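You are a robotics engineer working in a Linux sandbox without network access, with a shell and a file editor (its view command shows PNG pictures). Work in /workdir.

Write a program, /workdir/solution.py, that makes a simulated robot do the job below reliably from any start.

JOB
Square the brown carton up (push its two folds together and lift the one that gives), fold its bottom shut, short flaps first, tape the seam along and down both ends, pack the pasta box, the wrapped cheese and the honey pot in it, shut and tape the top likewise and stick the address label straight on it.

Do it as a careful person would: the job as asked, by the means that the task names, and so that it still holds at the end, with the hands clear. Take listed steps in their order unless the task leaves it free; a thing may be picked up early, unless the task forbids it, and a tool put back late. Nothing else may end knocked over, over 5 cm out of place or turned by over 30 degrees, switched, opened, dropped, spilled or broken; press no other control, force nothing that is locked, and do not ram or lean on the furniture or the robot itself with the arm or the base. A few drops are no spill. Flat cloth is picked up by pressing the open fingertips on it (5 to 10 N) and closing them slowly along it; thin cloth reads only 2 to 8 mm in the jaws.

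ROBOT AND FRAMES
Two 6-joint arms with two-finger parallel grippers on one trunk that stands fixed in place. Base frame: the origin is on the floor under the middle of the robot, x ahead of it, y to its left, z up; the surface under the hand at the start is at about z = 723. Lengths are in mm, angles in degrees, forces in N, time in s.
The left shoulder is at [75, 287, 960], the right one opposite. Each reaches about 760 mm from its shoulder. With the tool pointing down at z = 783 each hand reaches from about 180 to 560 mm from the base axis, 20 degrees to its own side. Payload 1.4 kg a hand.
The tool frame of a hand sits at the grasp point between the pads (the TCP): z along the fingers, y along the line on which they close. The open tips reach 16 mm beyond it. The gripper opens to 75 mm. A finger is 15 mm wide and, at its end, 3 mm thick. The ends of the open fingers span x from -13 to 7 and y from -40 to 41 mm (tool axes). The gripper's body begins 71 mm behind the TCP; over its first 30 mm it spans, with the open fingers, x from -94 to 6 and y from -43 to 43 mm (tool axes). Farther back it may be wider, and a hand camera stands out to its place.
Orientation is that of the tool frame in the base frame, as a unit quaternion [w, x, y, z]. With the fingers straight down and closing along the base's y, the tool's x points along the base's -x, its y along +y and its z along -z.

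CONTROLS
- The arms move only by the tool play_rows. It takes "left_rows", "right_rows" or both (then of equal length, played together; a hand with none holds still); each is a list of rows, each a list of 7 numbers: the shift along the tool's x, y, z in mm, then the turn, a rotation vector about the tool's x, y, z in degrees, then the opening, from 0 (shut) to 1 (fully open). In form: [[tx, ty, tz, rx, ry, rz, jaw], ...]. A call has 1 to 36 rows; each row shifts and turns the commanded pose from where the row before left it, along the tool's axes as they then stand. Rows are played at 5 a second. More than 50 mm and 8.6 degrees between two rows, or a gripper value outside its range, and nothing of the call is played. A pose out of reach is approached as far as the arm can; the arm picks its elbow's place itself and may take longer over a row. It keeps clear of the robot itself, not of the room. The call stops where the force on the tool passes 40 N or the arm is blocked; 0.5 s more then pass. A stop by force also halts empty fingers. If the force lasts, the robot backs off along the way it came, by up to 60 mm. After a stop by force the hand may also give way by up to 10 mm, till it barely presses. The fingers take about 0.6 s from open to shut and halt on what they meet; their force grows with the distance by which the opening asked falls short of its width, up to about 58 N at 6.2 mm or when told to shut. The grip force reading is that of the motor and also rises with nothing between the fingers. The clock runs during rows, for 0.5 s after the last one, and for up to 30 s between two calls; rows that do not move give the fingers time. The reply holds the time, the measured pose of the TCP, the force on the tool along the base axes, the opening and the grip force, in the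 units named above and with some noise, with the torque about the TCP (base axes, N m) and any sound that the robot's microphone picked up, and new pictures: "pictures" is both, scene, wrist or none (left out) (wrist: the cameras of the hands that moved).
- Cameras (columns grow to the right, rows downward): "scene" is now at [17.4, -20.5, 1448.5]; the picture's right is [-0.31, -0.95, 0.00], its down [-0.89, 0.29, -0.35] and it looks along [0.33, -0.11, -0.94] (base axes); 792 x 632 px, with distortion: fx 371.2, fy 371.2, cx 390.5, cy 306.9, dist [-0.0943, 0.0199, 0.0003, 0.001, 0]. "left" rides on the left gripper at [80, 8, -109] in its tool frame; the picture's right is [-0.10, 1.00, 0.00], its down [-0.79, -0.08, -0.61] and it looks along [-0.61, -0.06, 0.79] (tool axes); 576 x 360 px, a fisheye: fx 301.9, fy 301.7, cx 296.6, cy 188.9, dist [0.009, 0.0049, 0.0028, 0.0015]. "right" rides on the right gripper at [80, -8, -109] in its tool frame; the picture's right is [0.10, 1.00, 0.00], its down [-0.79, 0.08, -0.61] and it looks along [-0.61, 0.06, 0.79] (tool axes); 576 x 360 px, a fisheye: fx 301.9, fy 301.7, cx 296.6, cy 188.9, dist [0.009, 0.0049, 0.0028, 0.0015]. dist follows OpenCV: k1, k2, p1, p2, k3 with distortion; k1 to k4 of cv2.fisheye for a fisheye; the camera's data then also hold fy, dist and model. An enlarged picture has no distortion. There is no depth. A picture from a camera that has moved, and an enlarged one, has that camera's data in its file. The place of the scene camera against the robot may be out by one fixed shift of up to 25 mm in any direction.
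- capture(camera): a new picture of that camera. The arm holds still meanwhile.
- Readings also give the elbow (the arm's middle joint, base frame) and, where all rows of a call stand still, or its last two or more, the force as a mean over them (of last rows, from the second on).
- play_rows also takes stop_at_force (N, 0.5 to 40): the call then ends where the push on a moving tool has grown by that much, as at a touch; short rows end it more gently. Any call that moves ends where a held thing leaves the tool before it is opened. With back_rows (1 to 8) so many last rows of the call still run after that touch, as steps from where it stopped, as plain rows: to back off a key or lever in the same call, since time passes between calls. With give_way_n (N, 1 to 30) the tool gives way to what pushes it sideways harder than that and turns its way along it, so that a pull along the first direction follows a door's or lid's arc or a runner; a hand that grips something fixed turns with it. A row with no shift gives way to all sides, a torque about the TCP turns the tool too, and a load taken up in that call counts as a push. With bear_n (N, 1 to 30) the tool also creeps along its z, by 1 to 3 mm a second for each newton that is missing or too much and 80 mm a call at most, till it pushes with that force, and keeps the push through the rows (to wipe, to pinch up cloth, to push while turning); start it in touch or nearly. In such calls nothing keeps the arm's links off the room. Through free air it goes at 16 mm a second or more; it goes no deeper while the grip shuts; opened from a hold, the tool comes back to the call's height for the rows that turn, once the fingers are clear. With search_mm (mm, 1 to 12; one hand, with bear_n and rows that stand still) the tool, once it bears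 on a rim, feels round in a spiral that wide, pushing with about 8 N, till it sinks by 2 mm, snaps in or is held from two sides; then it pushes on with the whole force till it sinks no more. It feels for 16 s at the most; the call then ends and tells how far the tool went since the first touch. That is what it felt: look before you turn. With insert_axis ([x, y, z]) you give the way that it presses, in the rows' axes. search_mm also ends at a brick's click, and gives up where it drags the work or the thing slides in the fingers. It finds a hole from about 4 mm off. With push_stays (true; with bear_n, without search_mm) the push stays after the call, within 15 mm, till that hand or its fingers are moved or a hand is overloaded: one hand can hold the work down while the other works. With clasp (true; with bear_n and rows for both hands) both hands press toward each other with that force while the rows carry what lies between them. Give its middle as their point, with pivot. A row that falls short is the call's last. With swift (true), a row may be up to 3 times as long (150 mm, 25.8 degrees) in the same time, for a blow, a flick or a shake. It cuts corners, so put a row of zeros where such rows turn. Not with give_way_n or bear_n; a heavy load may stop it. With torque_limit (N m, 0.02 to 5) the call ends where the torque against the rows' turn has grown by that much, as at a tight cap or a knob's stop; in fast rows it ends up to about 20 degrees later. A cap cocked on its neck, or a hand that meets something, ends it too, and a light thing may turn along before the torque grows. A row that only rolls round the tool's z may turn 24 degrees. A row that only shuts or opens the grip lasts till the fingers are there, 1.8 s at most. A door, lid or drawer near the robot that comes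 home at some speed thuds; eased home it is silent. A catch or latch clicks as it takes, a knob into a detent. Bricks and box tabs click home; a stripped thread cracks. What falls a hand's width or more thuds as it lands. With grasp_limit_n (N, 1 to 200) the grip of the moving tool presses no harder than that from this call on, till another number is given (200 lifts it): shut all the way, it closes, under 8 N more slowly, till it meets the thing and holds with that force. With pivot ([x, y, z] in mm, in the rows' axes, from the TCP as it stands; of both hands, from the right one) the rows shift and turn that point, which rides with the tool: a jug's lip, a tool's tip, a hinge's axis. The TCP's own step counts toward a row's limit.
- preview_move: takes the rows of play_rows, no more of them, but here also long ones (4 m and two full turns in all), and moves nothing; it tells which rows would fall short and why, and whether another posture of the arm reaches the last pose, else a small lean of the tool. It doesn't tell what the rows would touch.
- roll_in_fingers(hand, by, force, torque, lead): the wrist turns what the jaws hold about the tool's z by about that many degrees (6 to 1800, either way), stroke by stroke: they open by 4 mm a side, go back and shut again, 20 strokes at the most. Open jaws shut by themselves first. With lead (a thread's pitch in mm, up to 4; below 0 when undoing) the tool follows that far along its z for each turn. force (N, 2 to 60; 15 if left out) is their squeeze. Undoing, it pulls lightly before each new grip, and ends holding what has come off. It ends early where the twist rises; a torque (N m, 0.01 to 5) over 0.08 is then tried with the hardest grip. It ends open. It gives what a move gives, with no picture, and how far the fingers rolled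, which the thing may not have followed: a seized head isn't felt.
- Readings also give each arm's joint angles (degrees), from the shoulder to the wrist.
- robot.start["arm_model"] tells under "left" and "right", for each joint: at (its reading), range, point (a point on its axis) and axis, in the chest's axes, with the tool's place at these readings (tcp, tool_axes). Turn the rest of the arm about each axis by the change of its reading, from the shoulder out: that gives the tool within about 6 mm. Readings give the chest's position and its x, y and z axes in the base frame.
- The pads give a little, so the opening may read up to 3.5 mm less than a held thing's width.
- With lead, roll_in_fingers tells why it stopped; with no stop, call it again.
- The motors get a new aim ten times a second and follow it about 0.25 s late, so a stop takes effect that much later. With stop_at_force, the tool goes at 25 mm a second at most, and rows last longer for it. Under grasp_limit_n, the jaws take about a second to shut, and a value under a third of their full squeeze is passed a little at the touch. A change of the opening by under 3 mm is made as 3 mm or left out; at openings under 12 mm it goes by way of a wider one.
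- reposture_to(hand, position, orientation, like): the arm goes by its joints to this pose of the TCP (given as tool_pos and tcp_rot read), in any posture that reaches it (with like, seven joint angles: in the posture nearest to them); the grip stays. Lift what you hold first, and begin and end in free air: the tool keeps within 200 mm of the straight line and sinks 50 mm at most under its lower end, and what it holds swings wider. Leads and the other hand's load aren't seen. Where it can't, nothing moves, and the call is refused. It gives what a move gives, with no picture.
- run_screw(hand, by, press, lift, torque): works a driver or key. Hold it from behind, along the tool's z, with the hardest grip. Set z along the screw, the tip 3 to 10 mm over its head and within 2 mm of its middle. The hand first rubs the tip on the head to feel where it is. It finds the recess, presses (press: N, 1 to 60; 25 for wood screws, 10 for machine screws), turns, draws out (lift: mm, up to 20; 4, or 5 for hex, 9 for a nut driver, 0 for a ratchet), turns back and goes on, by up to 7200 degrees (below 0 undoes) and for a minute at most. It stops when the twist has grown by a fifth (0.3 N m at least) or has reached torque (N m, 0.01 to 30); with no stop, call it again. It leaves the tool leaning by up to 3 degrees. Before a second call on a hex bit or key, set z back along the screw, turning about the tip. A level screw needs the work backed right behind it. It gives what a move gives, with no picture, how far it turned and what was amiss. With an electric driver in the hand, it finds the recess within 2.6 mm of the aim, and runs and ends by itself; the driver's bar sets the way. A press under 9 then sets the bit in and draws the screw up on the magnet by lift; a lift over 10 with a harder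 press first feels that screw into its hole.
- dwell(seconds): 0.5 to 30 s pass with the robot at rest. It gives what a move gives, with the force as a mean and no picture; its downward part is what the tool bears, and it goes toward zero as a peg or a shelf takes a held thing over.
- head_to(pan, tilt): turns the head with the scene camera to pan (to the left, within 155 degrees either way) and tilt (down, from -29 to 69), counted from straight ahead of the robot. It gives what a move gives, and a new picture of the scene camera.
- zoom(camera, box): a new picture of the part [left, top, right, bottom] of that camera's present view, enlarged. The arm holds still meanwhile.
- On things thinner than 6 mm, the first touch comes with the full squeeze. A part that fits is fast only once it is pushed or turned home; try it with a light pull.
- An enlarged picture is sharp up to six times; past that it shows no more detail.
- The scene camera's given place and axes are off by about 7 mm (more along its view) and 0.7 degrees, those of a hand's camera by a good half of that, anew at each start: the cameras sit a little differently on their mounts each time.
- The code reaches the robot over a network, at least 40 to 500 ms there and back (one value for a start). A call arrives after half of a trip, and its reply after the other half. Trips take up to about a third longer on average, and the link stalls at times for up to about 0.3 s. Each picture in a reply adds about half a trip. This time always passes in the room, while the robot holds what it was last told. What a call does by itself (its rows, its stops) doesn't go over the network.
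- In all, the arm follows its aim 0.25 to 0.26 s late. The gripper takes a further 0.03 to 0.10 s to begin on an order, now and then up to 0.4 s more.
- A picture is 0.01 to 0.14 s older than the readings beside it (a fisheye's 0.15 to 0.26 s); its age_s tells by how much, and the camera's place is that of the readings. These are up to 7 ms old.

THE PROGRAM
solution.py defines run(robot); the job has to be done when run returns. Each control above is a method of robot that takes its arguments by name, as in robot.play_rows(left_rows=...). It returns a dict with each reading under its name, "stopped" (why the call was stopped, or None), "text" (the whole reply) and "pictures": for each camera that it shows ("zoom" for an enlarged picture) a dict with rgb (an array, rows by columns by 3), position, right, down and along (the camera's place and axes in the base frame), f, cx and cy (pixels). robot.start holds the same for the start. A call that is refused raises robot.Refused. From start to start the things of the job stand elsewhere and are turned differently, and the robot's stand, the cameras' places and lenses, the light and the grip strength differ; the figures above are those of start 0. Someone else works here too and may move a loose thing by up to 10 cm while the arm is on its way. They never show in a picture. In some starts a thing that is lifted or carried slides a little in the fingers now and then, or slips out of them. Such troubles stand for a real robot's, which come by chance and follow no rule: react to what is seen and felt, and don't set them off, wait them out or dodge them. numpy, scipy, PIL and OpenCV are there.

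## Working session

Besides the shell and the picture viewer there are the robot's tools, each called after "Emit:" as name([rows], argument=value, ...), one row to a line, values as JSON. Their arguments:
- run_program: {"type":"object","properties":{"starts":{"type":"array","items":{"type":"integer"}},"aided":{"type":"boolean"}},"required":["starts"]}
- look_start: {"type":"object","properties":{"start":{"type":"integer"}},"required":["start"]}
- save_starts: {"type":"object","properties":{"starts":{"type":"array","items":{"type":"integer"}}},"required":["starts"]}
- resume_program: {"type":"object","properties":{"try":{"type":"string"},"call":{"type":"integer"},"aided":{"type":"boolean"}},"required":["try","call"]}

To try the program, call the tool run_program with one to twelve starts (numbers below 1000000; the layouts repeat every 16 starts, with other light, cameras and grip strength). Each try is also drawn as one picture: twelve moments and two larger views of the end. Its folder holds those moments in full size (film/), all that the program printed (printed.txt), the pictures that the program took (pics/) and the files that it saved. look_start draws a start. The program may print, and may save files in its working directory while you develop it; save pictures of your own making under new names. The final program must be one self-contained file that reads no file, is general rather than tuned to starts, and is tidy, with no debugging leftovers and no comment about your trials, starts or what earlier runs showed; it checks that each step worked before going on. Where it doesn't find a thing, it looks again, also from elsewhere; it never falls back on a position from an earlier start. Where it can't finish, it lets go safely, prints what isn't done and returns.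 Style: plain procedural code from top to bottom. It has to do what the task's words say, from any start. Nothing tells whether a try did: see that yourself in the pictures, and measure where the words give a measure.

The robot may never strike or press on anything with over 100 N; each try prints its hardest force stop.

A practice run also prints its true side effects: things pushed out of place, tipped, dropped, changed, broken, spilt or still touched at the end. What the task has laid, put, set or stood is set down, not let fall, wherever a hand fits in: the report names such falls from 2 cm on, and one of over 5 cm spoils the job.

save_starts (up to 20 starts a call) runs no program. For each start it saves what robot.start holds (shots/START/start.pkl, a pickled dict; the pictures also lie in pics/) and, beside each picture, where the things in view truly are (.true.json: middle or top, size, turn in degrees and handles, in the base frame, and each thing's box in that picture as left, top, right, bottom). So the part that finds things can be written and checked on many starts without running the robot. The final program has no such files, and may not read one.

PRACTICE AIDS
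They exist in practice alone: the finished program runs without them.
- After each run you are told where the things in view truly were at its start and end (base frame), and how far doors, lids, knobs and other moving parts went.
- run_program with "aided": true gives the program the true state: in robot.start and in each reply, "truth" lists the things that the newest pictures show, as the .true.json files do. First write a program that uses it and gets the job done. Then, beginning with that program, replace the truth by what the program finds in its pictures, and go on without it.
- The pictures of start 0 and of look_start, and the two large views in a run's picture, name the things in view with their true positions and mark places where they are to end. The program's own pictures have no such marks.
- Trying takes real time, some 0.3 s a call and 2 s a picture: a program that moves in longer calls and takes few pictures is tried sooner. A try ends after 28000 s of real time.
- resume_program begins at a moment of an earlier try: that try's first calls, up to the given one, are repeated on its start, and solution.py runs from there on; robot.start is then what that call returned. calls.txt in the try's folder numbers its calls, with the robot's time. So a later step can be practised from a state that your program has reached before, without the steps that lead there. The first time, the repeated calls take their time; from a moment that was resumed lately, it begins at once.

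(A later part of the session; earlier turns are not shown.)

View /workdir/pics/m.png

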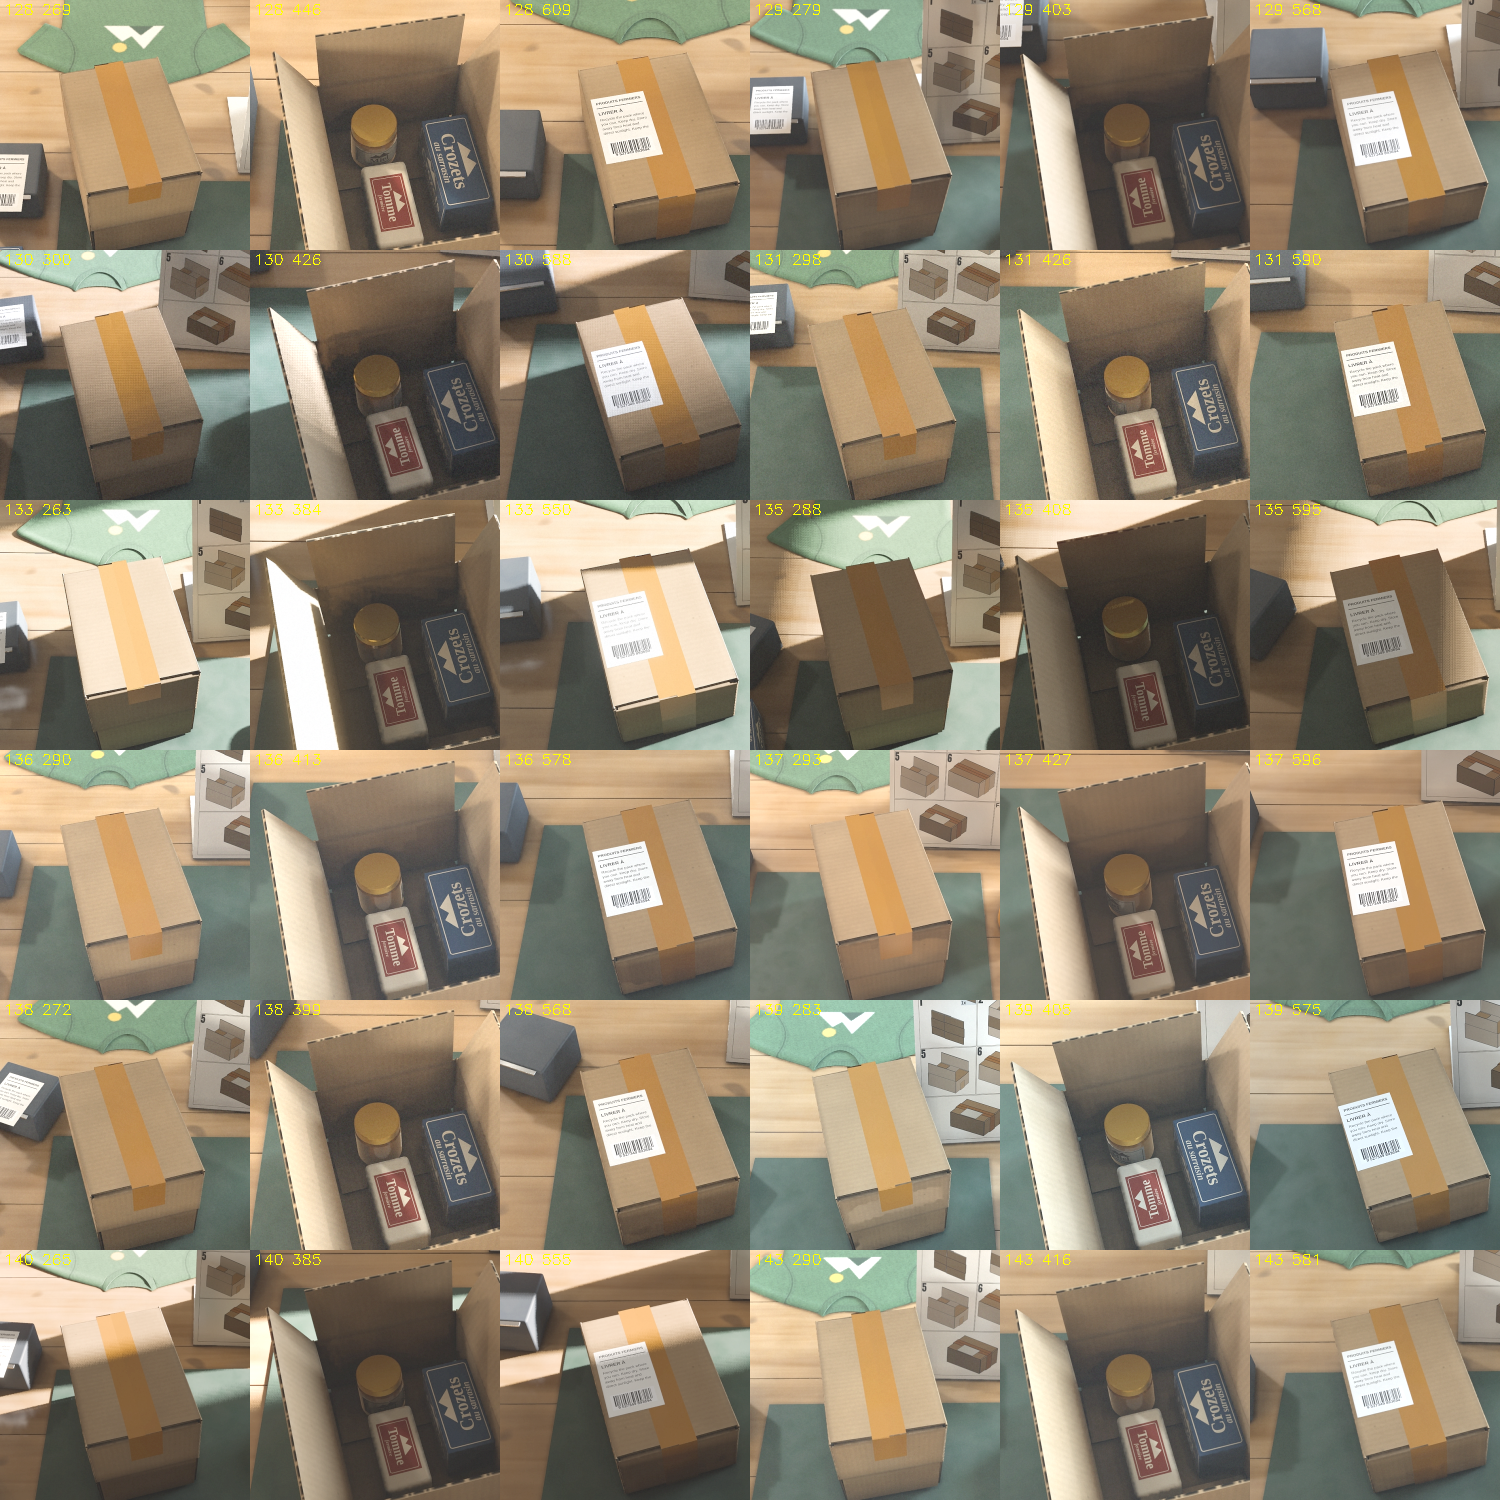

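```bash
cd /workdir && cp solution.py solution_117.py && grep -v "#D" src/c_seeing.py
```

```text
# ---------------------------------------------------------------- pictures

def picture_from(data, hand=None):
    """A picture with its camera set where it truly is, its slopes, and the parts of the robot in its way."""
    eye, axes = vec(*data["position"]), np.column_stack([data["right"], data["down"], data["along"]])
    light = np.log(cv2.GaussianBlur(data["rgb"].astype(np.float32), (0, 0), 1.1) + 12)
    channels = np.dstack([light.mean(2), 2.5 * (light[..., 0] - light[..., 1]), 2 * (light[..., 1] - light[..., 2])])
    balls = {h: body_balls(h, read_joints(h), read_gap(h), loaded=False) for h in SIDE}
    picture = {"light": light, "slopes": [cv2.Sobel(channels, cv2.CV_32F, 1 - k, k, scale=1 / 8) for k in (0, 1)],
               "size": vec(*light.shape[1::-1]), "focal": vec(data["f"], data.get("fy", data["f"])),
               "centre": vec(data["cx"], data["cy"]), "dist": data.get("dist"), "fisheye": data.get("model") == "fisheye"}
    if hand is None:
        picture.update(eye=WORLD["scene"][0] @ eye + WORLD["scene"][1], axes=WORLD["scene"][0] @ axes)
    else:
        place, tool = read_pose(hand)
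        picture.update(hand=hand, joints=read_joints(hand), mount=(tool.T @ (eye - place), tool.T @ axes))
        picture["eye"], picture["axes"] = hand_camera(picture, ARM[hand]["errors"])
        balls[hand] = balls[hand][3:]
    return {**picture, "robot": np.vstack(list(balls.values()))}


def hand_camera(picture, errors):
    """Place and axes of a hand's camera; the last six errors are those of its mount."""
    place, tool = true_pose(picture["hand"], picture["joints"], errors)
    return place + tool @ (picture["mount"][0] + errors[11:14]), tool @ turn(errors[14:17]) @ picture["mount"][1]


def project(picture, points):
    seen = (points - picture["eye"]) @ picture["axes"]
    flat, k = seen[..., :2], picture["dist"]
    if picture["fisheye"]:
        radius = norm(flat)[..., None] + 1e-9
        angle = np.arctan2(radius, seen[..., 2:])
        flat = flat / radius * angle * np.polyval([*k[::-1], 1], angle ** 2)
    else:
        flat = flat / np.maximum(seen[..., 2:], 1)
        if k is not None and len(k):
            flat = flat * np.polyval([k[1], k[0], 1], (flat ** 2).sum(-1, keepdims=True))
    return picture["centre"] + picture["focal"] * flat


def scene_picture(place, half):
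    """An enlarged picture from the scene camera that reaches `half` mm to either side of a place."""
    whole = WORLD["view"]
    reach = np.minimum(half * whole["focal"][0] / ((place - whole["eye"]) @ whole["axes"][:, 2]), whole["size"] / 2 - 1)
    middle = np.clip(project(whole, place), reach, whole["size"] - reach)
    box = [int(v) for v in (*(middle - reach), *(middle + reach))]
    return picture_from(call("zoom", camera="scene", box=box)["pictures"]["zoom"])


def hand_picture(hand):
    return picture_from(call("capture", camera=hand)["pictures"][hand], hand)


def in_view(picture, points, solids):
    """Which points are in the picture, and behind neither the solids nor the robot."""
    pixels, rays = project(picture, points), points - picture["eye"]
    seen = (pixels > 3).all(1) & (pixels < picture["size"] - 4).all(1) & (rays @ picture["axes"][:, 2] > 10)
    for middle, axes, half in solids:
        start, step, half = (picture["eye"] - middle) @ axes, rays @ axes + 1e-9, np.maximum(half - 0.8, 0.05)
        a, b = (-half - start) / step, (half - start) / step
        enter, leave = np.minimum(a, b).max(1), np.maximum(a, b).min(1)
        seen &= (enter >= leave) | (enter > 1 - 2 / norm(rays)) | (leave < 0)
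    to_balls, length = picture["robot"][:, :3] - picture["eye"], norm(rays)[:, None]
    along = rays / length @ to_balls.T
    nearest = np.clip(along, 0, length)
    return seen & ((to_balls ** 2).sum(1) - 2 * nearest * along + nearest ** 2 > (picture["robot"][:, 3] + 3) ** 2).all(1)


def normals_in(picture, points, tangents):
    """The pixels of edge points, and the edges' normals there."""
    pixels = project(picture, points)
    run = project(picture, points + tangents) - pixels
    return pixels, run[:, ::-1] * (1, -1) / (norm(run)[:, None] + 1e-9)


def clearness(slope):
    slope = np.maximum(slope, 0)
    return slope ** 2 / (slope ** 2 + 0.02 ** 2)


def edge_peaks(picture, pixels, normals, reach, count):
    """Offsets (px) and clearness of the clearest edges along the normals through the pixels."""
    steps, tangents = np.arange(-reach - 1, reach + 2), normals[:, ::-1] * (-1, 1)
    spots = pixels[:, None] + normals[:, None] * steps[:, None]
    gx, gy = (np.mean([cv2.remap(slope, (spots + side * tangents[:, None]).astype(np.float32), None, cv2.INTER_LINEAR)
                       for side in (-3, 0, 3)], 0) for slope in picture["slopes"])
    across, along = (norm(gx * d[:, 0, None, None] + gy * d[:, 1, None, None]) for d in (normals, tangents))
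    before, here, after = across[:, :-2], across[:, 1:-1], across[:, 2:]
    height = np.where((here > before) & (here >= after), here - 1.5 * along[:, 1:-1], 0)
    offset = np.clip(steps[1:-1] + 0.5 * (before - after) / np.minimum(before - 2 * here + after, -1e-9), -reach, reach)
    best = np.argsort(-height, 1)[:, :count]
    return np.take_along_axis(offset, best, 1), clearness(np.take_along_axis(height, best, 1))


def fit(picture, model, guess, spread, tries=150):
    """Finds the values, within about `spread` of the guess, that lay a model's edges on those in the picture.

    model(values) gives edge points, their tangents and the solids that may hide them. The result holds
    the values, their covariance, the count of points in view and the share of these that met an edge.
    """
    dice, eye = np.random.default_rng(0), np.eye(len(guess))
    found = np.zeros(len(guess))
    for stage, (widest, starts) in enumerate(((70, tries), (25, tries // 2), (6, 8), (4, 8))):
        values = guess + found * spread
        points, tangents, solids = model(values)
        seen = in_view(picture, points, solids)
        if seen.sum() < 8:
            return {"values": values, "covariance": np.diag(spread ** 2), "count": 0, "share": 0.0}
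        pixels, normals = normals_in(picture, points[seen], tangents[seen])
        gain = np.column_stack([((project(picture, model(values + 0.01 * spread * e)[0][seen]) - pixels) * normals).sum(1)
                                for e in eye]) / 0.01
        reach = int(np.clip(2.2 * np.percentile(norm(gain), 75), 4, widest))
        offsets, clear = edge_peaks(picture, pixels, normals, reach, 7 if stage < 2 else 3)
        squares = (gain[:, :, None] * gain[:, None, :]).reshape(len(gain), -1)
        trials = dice.normal(size=(starts, len(guess)))
        trials *= (1, dice.random(trials.shape) < 0.3, 0.05, 0.03)[stage]
        trials[0] = 0
        for blur in ((7, 7, 5, 5, 3.5, 3.5, 2.5, 2.5, 1.8, 1.8), (4, 3, 2.5, 2.5, 1.8, 1.8), (2.5, 1.8, 1.3, 1.3, 1.3))[min(stage, 2)]:
            weights = clear * np.exp(-0.5 * ((offsets - (trials @ gain.T)[..., None]) / blur) ** 2)
            targets, weights = offsets[np.arange(len(gain)), weights.argmax(2)], weights.max(2)
            best = (weights.sum(1) - ((trials + found) ** 2).sum(1)).argmax()
            firmness = (weights @ squares).reshape(-1, *eye.shape) / blur ** 2 + 2 * eye
            trials = np.linalg.solve(firmness, ((weights * targets) @ gain / blur ** 2 - 2 * found)[..., None])[..., 0]
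        found = found + trials[best]
    return {"values": guess + found * spread, "covariance": np.linalg.inv(firmness[best]) * np.outer(spread, spread),
            "count": int(seen.sum()), "share": float(weights[best].mean())}


def edge_maps(picture, slack):
    """For eight directions, how clear an edge runs that way within `slack` pixels of each pixel."""
    gx, gy = picture["slopes"]
    xx, xy, yy = (cv2.blur((a * b).sum(2), (3, 3)) for a, b in ((gx, gx), (gx, gy), (gy, gy)))
    maps = []
    for angle in np.arange(8) * 22.5:
        across = np.maximum(xx * cos(angle) ** 2 + xy * sin(2 * angle) + yy * sin(angle) ** 2, 0)
        clear = clearness(np.sqrt(across) - 2.5 * np.sqrt(np.maximum(xx + yy - across, 0))).astype(np.float32)
        maps.append(cv2.GaussianBlur(cv2.dilate(clear, np.ones((slack + 1,) * 2)), (0, 0), 0.4 * slack + 0.3))
    return np.array(maps)


def direction_of(normals):
    return np.round(heading(normals.T) / 22.5).astype(int) % 8


def pixel_values(picture, layers, layer, points):
    """The values of the given layers at the points' pixels; NaN outside the picture."""
    pixels = project(picture, points) + 0.5
    inside = ((pixels > 0) & (pixels < picture["size"])).all(-1)
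    pixels = (pixels * inside[..., None]).astype(int)
    return np.where(inside, layers[layer, pixels[..., 1], pixels[..., 0]], np.nan)


def mean_seen(values, unseen):
    return np.nan_to_num(values, nan=unseen).mean(-1)


def colour_contrast(picture, colour, inside, outside):
    """How far, from 0 to 1, the points inside have more of a colour than those outside."""
    layer = (picture["light"] @ colour)[None]
    more = pixel_values(picture, layer, 0, inside) - pixel_values(picture, layer, 0, outside)
    return mean_seen(np.clip(more, -0.5, 1), 0)


def redness(picture, points):
    return pixel_values(picture, (picture["light"] @ (X - Y))[None], 0, points)


def search(picture, model, middle, reach, yaws, step, paint=None, count=4):
    """The places and turns, within `reach` of the middle, at which a model suits the picture best.

    model(x, y, yaw) gives edges as for fit, and paint(x, y, yaw) what colour_contrast takes.
    """
    xs, ys = (np.arange(-(r // step), r // step + 1) * step for r in np.broadcast_to(reach, 2))
    shifts = np.array([(x, y, 0) for x in xs for y in ys], float)[:, None]
    maps = edge_maps(picture, int(step * picture["focal"][0] / norm(vec(*middle[:2], MAT_Z) - picture["eye"])) + 1)
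    scores = []
    for yaw in yaws:
        points, tangents, solids = model(*middle[:2], yaw)
        seen = in_view({**picture, "robot": picture["robot"][:0], "centre": picture["centre"] + 5e3,
                        "size": picture["size"] + 1e4}, points, solids)
        points, tangents = points[seen], tangents[seen]
        direction = direction_of(normals_in(picture, points, tangents)[1])
        scores.append(mean_seen(pixel_values(picture, maps, direction, points + shifts), 0.1))
        if paint:
            colour, inside, outside = paint(*middle[:2], yaw)
            scores[-1] += 0.4 * colour_contrast(picture, colour, inside + shifts, outside + shifts)
    scores, spots = np.array(scores), []
    for _ in range(count):
        k, i = np.unravel_index(scores.argmax(), scores.shape)
        spots.append(vec(*(middle[:2] + shifts[i, 0, :2]), yaws[k]))
        scores[np.ix_(np.abs(np.array(yaws) - yaws[k]) < 12, norm(shifts[:, 0] - shifts[i, 0]) < 3.5 * step)] = -9
    return spots


# ---------------------------------------------------------------- shapes

def lines(ends, spacing=9):
    """Points and tangents spread along lines."""
    points, tangents = [], []
    for a, b in np.array(ends, float):
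        count = max(1, round(norm(b - a) / spacing))
        points += [a + (b - a) * (k + 0.5) / count for k in range(count)]
        tangents += [unit(b - a)] * count
    return np.array(points), np.array(tangents)


def rectangle(a, b, z, x=0):
    corners = [(x - a, -b, z), (x + a, -b, z), (x + a, b, z), (x - a, b, z)]
    return list(zip(corners, corners[1:] + corners[:1]))


def circle(x, y, z, radius, count=24):
    corners = [(x + radius * cos(a), y + radius * sin(a), z) for a in np.arange(count) * 360 / count]
    return list(zip(corners, corners[1:] + corners[:1]))


def post(x, y, low, high, radius):
    """Solids that together come close to an upright cylinder."""
    return [(vec(x, y, (low + high) / 2), turn(Z * a), vec(0.96 * radius, 0.28 * radius, (high - low) / 2)) for a in range(0, 180, 30)]


def cuboid(a, b, height):
    return rectangle(a, b, 0) + rectangle(a, b, height) + [((x, y, 0), (x, y, height)) for x in (-a, a) for y in (-b, b)]


def shape(edges, solids, colour, inside, outside, spacing=9, barrels=()):
    """A thing's looks. The points inside have more of the colour than those outside; a barrel is two ends and a radius."""
    return {"edges": lines(edges, spacing), "solids": solids, "colour": vec(*colour),
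            "inside": np.array(inside, float), "outside": np.array(outside, float), "barrels": barrels}


def tumbled(looks, place, axes, inside, outside):
    """The looks of a thing that rests on another side."""
    return {"edges": (place + looks["edges"][0] @ axes.T, looks["edges"][1] @ axes.T), "colour": looks["colour"],
            "solids": [(place + axes @ middle, axes @ own, half) for middle, own, half in looks["solids"]],
            "barrels": [(place + axes @ a, place + axes @ b, radius) for a, b, radius in looks["barrels"]],
            "inside": np.array(inside, float), "outside": np.array(outside, float)}


def ring(a, b, z, x=0, y=0):
    """Twelve points round a rectangle."""
    return [(x + a * i, y + b * j, z) for i in (-1, -0.33, 0.33, 1) for j in (-1, -0.33, 0.33, 1) if max(abs(i), abs(j)) == 1]


def flat_carton_edges():
    edges = [((-50, -202, 10), (50, -202, 10)), ((-50, 202, 5), (50, 202, 5))]
    for s in (-1, 1):
        edges += [((s * 133.3, -197, 13), (s * 133.3, 37, 13)), ((s * 129.3, 44, 12), (s * 129.3, 198, 7.5)),
                  ((s * 53, -198, 13), (s * 130, -198, 13)), ((s * 50, 199, 7), (s * 126, 199, 7)),
                  ((s * 55, 37, 13), (s * 130, 37, 13)), ((s * 52, 43, 12), (s * 126, 43, 12))]
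    return edges


ROLL, ROLLER, ROLLER_RADIUS = vec(129, 27, 29), vec(235, -34, 29), 12.0
SHAPES = {
    "mat": shape(rectangle(175, 225, 0), [], (-4, 4, 0), ring(165, 215, 0), ring(185, 235, 0), 10),
    "flat carton": shape(flat_carton_edges(), [block((-137, -208, -2), (137, 208, 5))], (4, -4, 0),
                         ring(120, 190, 12), ring(145, 215, 0), 10),
    "pasta box": shape(cuboid(55, 26, 60), [block((-55, -26, 0), (55, 26, 60))], (-1.3, 0, 1.3),
                       ring(44, 17, 60), ring(85, 65, 30), 6),
    "wrapped cheese": shape(rectangle(33, 18, 40) + rectangle(48.5, 23.5, 38.5), [block((-47, -22, 0), (47, 22, 38))],
                            (1.7, -1.7, 0), ring(24, 13, 40), ring(42, 21.5, 40), 6),
    "honey pot": shape(circle(0, 0, 63, 25) + circle(0, 0, 52, 25) + circle(0, 0, 4, 26) + circle(0, 0, 0, 21), post(0, 0, 2, 63, 25),
                       (1, 1, -2), ring(13, 13, 63)[::2] + ring(13, 13, 25)[::2], ring(55, 55, 30), 6, [(4 * Z, 48 * Z, 26)]),
    "tape gun": shape(circle(*ROLL[:2], 56, 37.5) + circle(*ROLL[:2], 56, 54) + circle(*ROLL[:2], 59, 14.5, 10)
                      + circle(*ROLLER[:2], 56, ROLLER_RADIUS, 10)
                      + [((-58, y, z), (60, y, z)) for y, z in ((-10, 43), (9.3, 15))],
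                      [block((-61, -9, 16), (65, 9, 42)), block((200, -44, 3), (246, -5, 54))] + post(*ROLL[:2], 0, 55, 54),
                      (2.5, -2.5, 0), ring(19, 19, 55, *ROLL[:2])[::2] + ring(50, 4, 44)[::2],
                      ring(50, 50, 55, *ROLL[:2])[::2] + ring(70, 45, 29)[::2]),
    "label": shape(rectangle(57, 38, 75) + rectangle(59, 60, 74, 26)[:3],
                   [block((-33, -60, 0), (85, 60, 73)), block((-57, -38, 72), (-30, 38, 74))], (0.4, 0.4, 0.4), ring(36, 34, 75, 17), ring(45, 50, 75, 27), 7),
    "stuck label": shape(rectangle(57, 38, 0), [], (0, 0, 1.8), ring(52, 34, 0), ring(66, 43, 0), 6),
}
SHAPES["lying pot"] = tumbled(SHAPES["honey pot"], vec(-31.5, 0, 26), turn(Y * 90), ring(22, 14, 26), ring(62, 50, 26))


def placed(name, place, axes, eye=None):
    """The edge points, tangents and solids of a thing at a pose; given an eye, also the flanks of its barrels."""
    points, tangents = SHAPES[name]["edges"]
    for a, b, radius in SHAPES[name]["barrels"] if eye is not None else ():
        aside = radius * unit(np.cross(b - a, (eye - place) @ axes - a))
        flanks = lines([(a + aside, b + aside), (a - aside, b - aside)], 6)
        points, tangents = np.vstack([points, flanks[0]]), np.vstack([tangents, flanks[1]])
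    solids = [(place + axes @ middle, axes @ own, half) for middle, own, half in SHAPES[name]["solids"]]
    return place + points @ axes.T, tangents @ axes.T, solids


def painted(name, place, axes):
    return SHAPES[name]["colour"], *(place + SHAPES[name][part] @ axes.T for part in ("inside", "outside"))


def likeness(thing):
    """How well a thing was found; its colour counts only as far as its edges back it."""
    edges = thing["share"] * min(1, thing["count"] / 30)
    return edges + min(0.5 * thing["colour"], edges)


def locate(picture, name, middle, reach, yaws, step=5, floor=TABLE_Z, behind=()):
    """Looks for a thing that stands near the middle; gives its place, its turn and how well it fits.

    A hand's camera is close enough for its error in height to show, so the height gets some slack there.
    """
    def pose(x, y, yaw, rise=0):
        return vec(x, y, floor + rise), turn(Z * yaw)

    def edges(*values):
        return placed(name, *pose(*values), picture["eye"])

    def model(values):
        points, tangents, solids = edges(*values)
        return points, tangents, solids + list(behind)

    found, spread = [], vec(step, step, 4 if len(yaws) > 1 else 0.5, 2 if "hand" in picture else 0.01)
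    for spot in search(picture, edges, middle, reach, yaws, step, lambda *values: painted(name, *pose(*values))):
        result = fit(picture, model, vec(*spot, 0), spread, 40)
        place, axes = pose(*result["values"][:3])
        found.append({"shape": name, "place": place, "axes": axes, "yaw": result["values"][2], "solids": placed(name, place, axes)[2],
                      "share": result["share"], "count": result["count"],
                      "colour": float(colour_contrast(picture, *painted(name, *pose(*result["values"]))))})
    return max(found, key=likeness)
```

```bash
cd /workdir && grep -v "#D" src/d_calibrate.py; sed -n '61,$p' src/h_turn.py | grep -v "#D"; grep -v "#D" src/i_flaps.py; awk 'length>150' solution.py | wc -l; awk 'length>140' solution.py | wc -l
```

```text
# ---------------------------------------------------------------- bringing cameras and arms to agree

# Expected size and spread of an arm's errors: joints, root shift, root tilt, camera shift, camera turn.
USUAL_ERRORS = vec(0, 0.7, 0, 0, 0, 0, 0, 0, -4, 0, -0.9, 0, 0, 0, 0, 0, 0)
ERROR_SPREAD = vec(1.2, 1.2, 1.5, 3, 3, 3, 7, 7, 7, 0.7, 0.7, 3.5, 3.5, 3.5, 0.4, 0.4, 0.4)
# Pitch, roll, spin and height of the fingertips for the pictures that an arm is measured by.
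MEASURING_POSES = ((15, 0, 0, 900), (25, 30, -20, 960), (15, 50, 10, 930), (20, 45, -50, 880), (12, 25, -90, 930),
                   (0, 10, -60, 860), (30, 10, -70, 900), (0, -15, 0, 850), (-5, 20, 30, 890), (35, 0, 20, 850))


def bench_edges(mat, flat):
    """Edges of the mat and of the flat carton on it; each is given by x, y and yaw."""
    a, b = (placed(name, vec(x, y, MAT_Z), turn(Z * yaw)) for name, (x, y, yaw) in (("mat", mat), ("flat carton", flat)))
    return np.vstack([a[0], b[0]]), np.vstack([a[1], b[1]]), b[2]


def jolted(edges, about, values):
    """Edges shifted by the first three values and turned about a place by the other three."""
    points, tangents, solids = edges
    axes = turn(values[3:])
    origin = about + values[:3] - axes @ about
    return origin + points @ axes.T, tangents @ axes.T, [(origin + axes @ m, axes @ a, half) for m, a, half in solids]


def shift_scene(about, values):
    axes, (old_axes, old_shift) = turn(values[3:]), WORLD["scene"]
    WORLD["scene"] = axes @ old_axes, about + values[:3] + axes @ (old_shift - about)


def find_bench():
    """Finds the mat and the flat carton; their known sizes give the scene camera's height and tilt."""
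    for half in (480, 650):
        picture = scene_picture(vec(430, 0, MAT_Z), half)
        flat = locate(picture, "flat carton", vec(430, 0), half / 2.4, np.arange(-45, 46, 3), 7, MAT_Z)
        mat = locate(picture, "mat", vec(430, 0), half / 2.4, np.arange(-6, 7, 2), 7, MAT_Z, flat["solids"])
        about = mat["place"]
        picture = scene_picture((about + flat["place"]) / 2, 330)
        guess = vec(*about[:2], mat["yaw"], *flat["place"][:2], flat["yaw"], 0, 0, 0)
        result = fit(picture, lambda v: jolted(bench_edges(v[:3], v[3:6]), about, vec(0, 0, *v[6:], 0)),
                     guess, vec(4, 4, 0.7, 4, 4, 0.7, 12, 0.7, 0.7), 400)
        if result["share"] > 0.55:
            values = result["values"]
            card, green = (np.nanmedian(redness(picture, part)) for part in painted("flat carton", flat["place"], flat["axes"])[1:])
            WORLD["least red"] = green + 0.3 * (card - green)
            shift_scene(about, -vec(0, 0, *values[6:], 0))
            return values[:3], values[3:6]
    raise Trouble("the mat with the flat carton is not to be seen")


def measuring_pose(hand, camera, edges, pitch, roll, spin, height):
    """Of the safe places for a hand held thus, the one from which its camera sees most of the edges."""
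    room, best, most = room_for(hand, JAW_SPAN), None, 40
    for x in range(260, 561, 50):
        for y in range(-40, 321, 60):
            point = way(vec(x, y * SIDE[hand], height), pointing(hand, pitch, roll, spin), JAW_SPAN)
            q = joints_at(hand, point)
            if room(q) > 30:
                eye, axes = hand_camera({**camera, "joints": q}, ARM[hand]["errors"])
                view = {**camera, "eye": eye, "axes": axes, "robot": body_balls(hand, q, JAW_SPAN)[3:]}
                worth = (in_view(view, edges[0], edges[2]) * np.minimum(1, 300 / norm(edges[0] - eye)) ** 2).sum()
                if worth > most:
                    best, most = point, worth
    return best


def sight(picture, errors, edges, spread, tries):
    """Where the edges seem to lie in a hand's picture, as a jolt about its fingertips."""
    eye, axes = hand_camera(picture, errors)
    place, tool = true_pose(picture["hand"], picture["joints"], errors)
    about = place + tool @ TIP
    steep = (eye[2] - MAT_Z) / norm(edges[0] - eye) > 0.3
    near = edges[0][steep], edges[1][steep], edges[2]
    view = {**picture, "eye": eye, "axes": axes, "robot": carried(hand_balls(picture["hand"], JAW_SPAN)[3:], place, tool)}
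    result = fit(view, lambda v: jolted(near, about, v), np.zeros(6), spread, tries)
    noise = 2 * result["covariance"] + np.diag([0.6 ** 2] * 3 + [0.15 ** 2] * 3)
    return {**result, "picture": picture, "eye": eye, "axes": axes, "about": about, "weigh": np.linalg.inv(np.linalg.cholesky(noise))}


def solve_errors(pictures, edges, middle):
    """Both arms' errors, and the jolt that takes the scene camera's frame to theirs; then the share of pictures that agree."""
    usual = np.r_[USUAL_ERRORS, USUAL_ERRORS, 0, 0, 0]
    spread = np.r_[ERROR_SPREAD, ERROR_SPREAD, 25, 25, 0.7]

    def split(values):
        return {"left": values[:17], "right": values[17:34]}, vec(*values[34:36], 0, 0, 0, values[36])

    def misses(values, sights, base):
        errors, jolt = split(values)
        more = jolt - base
        for seen in sights:
            eye, axes = hand_camera(seen["picture"], errors[seen["picture"]["hand"]])
            back = seen["axes"] @ axes.T
            about = middle + jolt[:3] + turn(more[3:]) @ (seen["about"] - middle - base[:3])
            yield seen["weigh"] @ (np.r_[seen["eye"] + back @ (about - eye) - seen["about"],
                                         turn_of(back @ turn(more[3:]))] - seen["values"])

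    def residuals(values, sights, base):
        softened = [miss / (1 + miss @ miss / 20) ** 0.4 for miss in misses(values, sights, base)]
        return np.concatenate([(values - usual) / spread] + softened)

    values = usual
    for leeway, tries in ((vec(17, 17, 8, 2.5, 2.5, 2.5), 500), (vec(4, 4, 3, 1, 1, 1), 100)):
        errors, base = split(values)
        sights = [sight(p, errors[p["hand"]], jolted(edges, middle, base), leeway, tries) for p in pictures]
        sights = [seen for seen in sights if seen["share"] > 0.5 and seen["count"] > 50]
        values = least_squares(residuals, values, x_scale=spread, max_nfev=25, args=(sights, base)).x
    agreeing = [seen["picture"]["hand"] for seen, miss in zip(sights, misses(values, sights, base)) if norm(miss) < 6]
    return *split(values), min(agreeing.count(hand) for hand in SIDE)


def measure_arms():
    """Measures both arms against the mat and the flat carton, with the cameras on the hands; tells whether all agrees."""
    mat, flat = find_bench()
    WORLD["mat"], edges, pictures = vec(*mat[:2], MAT_Z), bench_edges(mat, flat), []
    for hand in SIDE:
        camera = hand_picture(hand)
        for pose in MEASURING_POSES:
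            point = measuring_pose(hand, camera, edges, *pose)
            if point:
                travel(hand, point, rest=1.2)
                pictures.append(hand_picture(hand))
        park(hand)
    WORLD["flat"] = look_at_flat({"place": vec(*flat[:2], MAT_Z), "yaw": flat[2]})
    if norm(WORLD["flat"]["place"][:2] - flat[:2]) > 5:
        return False
    errors, jolt, agreeing = solve_errors(pictures, edges, WORLD["mat"])
    if agreeing < 5:
        return False
    shift_scene(WORLD["mat"], jolt)
    WORLD["mat"], WORLD["pan"] = WORLD["mat"] + jolt[:3], None
    WORLD["flat"]["place"] += jolt[:3]
    for hand in SIDE:
        q = joints_at(hand, aim(hand))
        ARM[hand]["errors"] = errors[hand]
        ARM[hand]["aim"] = way_at(hand, q, JAW_SPAN)
    return True


def calibrate():
    park()
    turn_head(0)
    if not any(measure_arms() for _ in range(3)):
        raise Trouble("the hands' pictures do not agree")
    turn_head(0)

def tumble(hand, reach, pinch, carry, leave):
    """Takes the lying carton by the flap at its upper near edge and stands it on its far end."""
    travel(hand, reach[0])
    check_place()
    settle(hand, within=2)
    move({hand: reach[1:]}, mm=12)
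    move({hand: pinch}, mm=6, deg=3, grasp_limit_n=30, rest=0.6)
    if not 0.8 < read_gap(hand) < 9:
        move({hand: pinch[::-1] + reach[::-1]}, mm=8)
        raise Trouble("the carton's flap is not caught")
    move({hand: carry[:-1]}, mm=15, deg=4, rest=0.6)
    settle(hand, within=3)
    move({hand: carry[-1:]}, mm=5, rest=0.4)
    move({hand: leave[:1]}, rest=0.6)
    move({hand: leave[1:]}, mm=15)


def stand_on_far_end(place, yaw):
    """Stands the lying carton up, with its seam at the heading if that can be done in one go."""
    carton = WORLD["carton"]
    side = max(range(4), key=lambda side: wall(carton, side)[0][2])
    across = 90 * (side in (LEFT, RIGHT))
    yaw = yaw if abs(yaw - across) < 30 else across
    plan = plan_tumble(carton, (side, -1), place, yaw - across)
    if plan:
        tumble(*plan)
        look_at_carton(flipped(carton, place, yaw), shear=4, or_else=[carton], anyhow=True)
    elif across and abs(yaw_of(carton)) < 35:
        lean_tube(carry_tube(take_tube(carton)), 96)
    else:
        raise Trouble("the carton's flap is out of reach")


def true_up():
    """Twists the standing carton square by its short flaps."""
    def holding(hand, pitch, shear, up, jaw):
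        middle, own, half = boards(carton)[FAR if hand == "left" else NEAR, 1]
        return way(middle + own[:, 0] * (half[0] - 28) + Z * up, pointing(hand, pitch, yaw=yaw_of(carton) - 90 - shear), jaw, PINCH)

    def move_both(*steps, **options):
        move({hand: [holding(hand, pitch, *step) for step in steps] for hand in SIDE}, **options)

    beyond = 0
    for _ in range(4):
        carton = WORLD["carton"]
        shear = carton["shear"]
        if abs(shear) < 2.5 or carton["upper"].max() > 25:
            return
        beyond -= 0.5 * shear
        pitch = choose((14, 20, 26, 32), lambda pitch: min(ease(hand, [holding(hand, pitch, shear, 55, 40)]) for hand in SIDE), 4)[0]
        for hand in SIDE:
            travel(hand, holding(hand, pitch, shear, 55, 40), rest=0)
        check_place()
        settle(*SIDE, within=2)
        move_both((shear, 0, 40), mm=12, rest=0.4)
        move_both((shear, 0, 0), grasp_limit_n=30, rest=0.8)
        move_both((shear, 7, 0), (beyond, 7, 0), mm=4, deg=2, rest=3)
        move_both((0, 7, 0), (0, 0, 0), mm=4, deg=2, rest=0.4)
        move_both((0, 0, 30), rest=0.6)
        move_both((0, 55, 30), mm=14)
        look_at_carton({**carton, "shear": shear / 2}, shear=4)


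def swing_round(place, yaw):
    """Lifts the standing carton by a long flap and sets it down at a place, with its seam at a heading."""
    carton = WORLD["carton"]
    poses = [moved(carton, carton["middle"] + (place - carton["middle"]) * t, turn(Z * 1.04 * (yaw - yaw_of(carton)) * t)) for t in np.linspace(0, 1, 6)]

    def ways(offset, slant):
        grip = flap_grip("right", carton, (RIGHT, 1), offset, slant)
        first, last = gripping(carton, grip, jaw=40), gripping(poses[-1], grip, jaw=30)
        return [drawn_back(first, 50, 35), first], [gripping(pose, grip, 20) for pose in poses], [last, drawn_back(last, 50, 45)]

    choice, value = choose([(offset, slant) for slant in (60, 50, 40) for offset in (-10, -35)], lambda c: ease("right", sum(ways(*c), [])))
    reach, carry, leave = ways(*choice)
    travel("right", reach[0])
    check_place()
    settle("right", within=2)
    move({"right": reach[1:]}, mm=14)
    move({"right": [aim("right", jaw=0)]}, grasp_limit_n=30, rest=0.6)
    if 0.8 < read_gap("right") < 9:
        move({"right": carry}, mm=15, deg=4, rest=0.6)
        settle("right", within=2)
        move({"right": [{**leave[0], "jaw": 0}]}, mm=5, rest=0.4)
        WORLD["carton"] = poses[-1]
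    move({"right": [aim("right", jaw=30)]}, rest=0.6)
    move({"right": [drawn_back(aim("right"), 50, 45)]}, mm=15)
    look_at_carton(or_else=[carton], anyhow=True)


# ---------------------------------------------------------------- folding flaps

def flap_way(carton, side, angle, radius, axes, newtons=0, along=0, sense=1):
    """The shut fingers on an upper flap that stands at an angle, at a radius from its crease.

    With a sense of 1 they push it shut, from outside; with -1 they push it open.
    """
    _, inward, direction, _ = wall(carton, side)
    out, face = Z * cos(angle) + inward * sin(angle), sense * (inward * cos(angle) - Z * sin(angle))
    corner = TIP + vec(8, 3, 0) * np.tanh(4 * face @ axes)
    return way(hinge(carton, side) + direction * along + out * radius - face * BOARD / 2, axes, 0, corner, face * newtons)


def note_flap(side, angle):
    upper = WORLD["carton"]["upper"].copy()
    upper[side] = angle
    WORLD["carton"] = {**WORLD["carton"], "upper": upper}


def reach_flaps(sides, finger):
    """Brings each hand behind its flap. finger(hand, side, angle) gives the way points."""
    starts = {hand: finger(hand, side, min(WORLD["carton"]["upper"][side] - 22, 20)) for hand, side in sides.items()}
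    for hand, start in starts.items():
        travel(hand, shifted(start, 45 * Z + 20 * SIDE[hand] * Y, axes=turn(-12 * SIDE[hand] * X) @ start["axes"]), rest=0)
    check_place()
    move({hand: [start] for hand, start in starts.items()}, rest=0.6)
    settle(*sides, within=2.5)


def angle_at_finger(hand, side):
    arm = where(hand, aim(hand)["at"]) - hinge(WORLD["carton"], side)
    return wrapped(heading((arm[2], arm @ wall(WORLD["carton"], side)[1])) - 90) + 90


def fold_flaps(sides, finger, last):
    """Folds flaps stage by stage, and no farther if one sticks; gives the angle that they have come to."""
    angles = np.arange(last, min(WORLD["carton"]["upper"][side] for side in sides.values()) - 20, -8)[::-1]
    for stage in np.array_split(angles, len(angles) // 4 + 1):
        move({hand: [finger(hand, side, angle) for angle in stage] for hand, side in sides.items()}, mm=12, rest=0.2)
        if min(angle_at_finger(hand, side) for hand, side in sides.items()) < stage[-1] - 24:
            break
    for side in sides.values():
        note_flap(side, stage[-1])
    return stage[-1]


def leave_flaps(sides, finger):
    back = {hand: [shifted(finger(hand, side, angle), push=0 * Z) for angle in np.linspace(WORLD["carton"]["upper"][side], 40, 7)]
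            for hand, side in sides.items()}
    move({hand: points + [shifted(points[-1], 45 * Z + 25 * SIDE[hand] * Y)] for hand, points in back.items()}, mm=15)


def crease(sides, finger, last, seconds):
    """Folds flaps, one for each hand, and holds them till their creases have set."""
    reach_flaps(sides, finger)
    if fold_flaps(sides, finger, last) == last:
        wait(seconds)
    leave_flaps(sides, finger)


def fold_short_flaps():
    """Folds the short flaps far in, so that they spring back no farther than level."""
    def finger(hand, side, angle):
        axes = pointing(hand, 12, np.interp(angle, (10, 80, 115, 155), (5, 30, 30, 15)), -90, yaw_of(WORLD["carton"]) - 90)
        radius = np.interp(angle, (-20, 20, 70, 115, 150), (62, 58, 70, 61, 54))
        return flap_way(WORLD["carton"], side, angle, radius, axes, np.interp(angle, (-10, 40), (0, 4)))

    for _ in range(3):
        crease({"left": FAR, "right": NEAR}, finger, 160, 22)
        carton = look_at_carton({**WORLD["carton"], "upper": vec(90, 90, 0, 0)}, flaps=(35, 35, 5, 5))
        if carton["upper"][:2].min() > 82:
            return
    raise Trouble("the short flaps do not stay down")


def long_finger(hand, side, angle):
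    axes = pointing(hand, 16 - 6 * SIDE[hand], np.interp(angle, (10, 75), (35, 45)), -20, yaw_of(WORLD["carton"]))
    return flap_way(WORLD["carton"], side, angle, np.interp(angle, (-20, 60), (66, 62)), axes, np.interp(angle, (0, 60), (0, 4)))


def fold_long_flaps():
    for _ in range(3):
        crease({"left": LEFT, "right": RIGHT}, long_finger, 90, 18)
        carton = look_at_carton({**WORLD["carton"], "upper": AJAR}, flaps=(3, 3, 22, 22))
        if carton["upper"][2:].min() > 42:
            return
    raise Trouble("the long flaps do not fold")


def fold_bottom():
    if WORLD["carton"]["upper"][:2].min() < 82:
        stand_up()
        true_up()
        fold_short_flaps()
    if WORLD["carton"]["upper"][2:].max() < 25:
        set_upright(*taping_spot())
    fold_long_flaps()
8
16
```

```bash
cd /workdir && grep -n "" src/[a-y]_*.py | grep -v "#D" | awk -F: '{l=$0; sub(/^[^:]*:[^:]*:/,"",l); if (length(l)>140) print $1":"$2":"l}'
```

```text
src/b_motion.py:4:WORLD = {"scene": (np.eye(3), np.zeros(3)), "mat": vec(420, 0, MAT_Z), "carton": None, "things": {}, "homes": {}, "placed": [], "fallen": set(),
src/b_motion.py:335:    lying = choose([way(home["place"] + ahead * X, home["axes"] @ own.T, 0, origin) for ahead in (0, 8, 16)], lambda point: ease(hand, [point]), -1)[0]
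src/c_seeing.py:273:                   [block((-33, -60, 0), (85, 60, 73)), block((-57, -38, 72), (-30, 38, 74))], (0.4, 0.4, 0.4), ring(36, 34, 75, 17), ring(45, 50, 75, 27), 7),
src/e_carton.py:142:    for spot in search(picture, lambda *v: carton_edges(varied(guess, *v), bent), guess["middle"], reach, yaws, max(5, reach / 24), count=2):
src/f_look.py:98:    points = np.array([middle + axes @ (half * (i, j, 0)) for middle, axes, half in boards(carton).values() for i in (-0.5, 0.5) for j in (-0.5, 0.5)])
src/g_square.py:151:        points = np.vstack([carton_edges(lying_tube(hold, angle), [(side, end) for side in range(4) for end in (-1, 1)])[0] for angle in (80, 136)])
src/g_square.py:162:    move({"left": [anchor_way(step, 9, up=10) for step in steps], "right": [hook_way(step, 80, 9) for step in steps]}, mm=9, deg=3, rest=0.6)
src/g_square.py:204:    move({"left": [anchor_way(hold, out=12, up=5), anchor_way(hold, out=6)], "right": [hook_way(hold, angle, out=14, up=up) for up in (10, 0)]}, mm=9)
src/h_turn.py:57:    choice, value = choose([(hand, offset - edge, slant, dip) for slant, dip in leans for offset in (-10, -35, -60) for hand in SIDE], worth, 3.5)
src/h_turn.py:131:    poses = [moved(carton, carton["middle"] + (place - carton["middle"]) * t, turn(Z * 1.04 * (yaw - yaw_of(carton)) * t)) for t in np.linspace(0, 1, 6)]
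src/l_pack.py:6:GOODS = {"pasta box": {"hand": "left", "size": vec(110, 52, 60), "weight": 2.0, "grip": 14, "depth": 8, "pitches": (12, 18, 6, 0), "slot": (24, -34), "roll": 12},
src/l_pack.py:7:         "wrapped cheese": {"hand": "left", "size": vec(100, 50, 40), "weight": 1.5, "grip": 6, "depth": 7, "pitches": (10, 5, 0, -5), "slot": (-2, 20), "roll": 0},
src/l_pack.py:8:         "honey pot": {"hand": "right", "size": vec(52, 52, 63), "weight": 1.5, "grip": 15, "depth": 16, "pitches": (46, 40), "slot": (86, 22), "roll": 0}}
src/l_pack.py:44:    choices = [(yaw, pitch, roll) for roll in (0, 8, -8, 16, -16, 24, -24) for pitch in GOODS[name]["pitches"] for yaw in sorted(yaws, key=abs)]
src/l_pack.py:45:    return choose(choices, lambda c: ease(hand, [drawn_back(grasp_way(name, thing, *c), *back) for back in ((0, 0), (65, 15))], solids) - abs(c[2]) / 8, 5)
src/n_label.py:73:        return way(on_top(carton, along, LABEL_ASIDE + aside, up), axes, 0, TIP + vec(8, 3, 0) * np.tanh(-4 * axes[2]), -newtons * Z * (up == 0))
```

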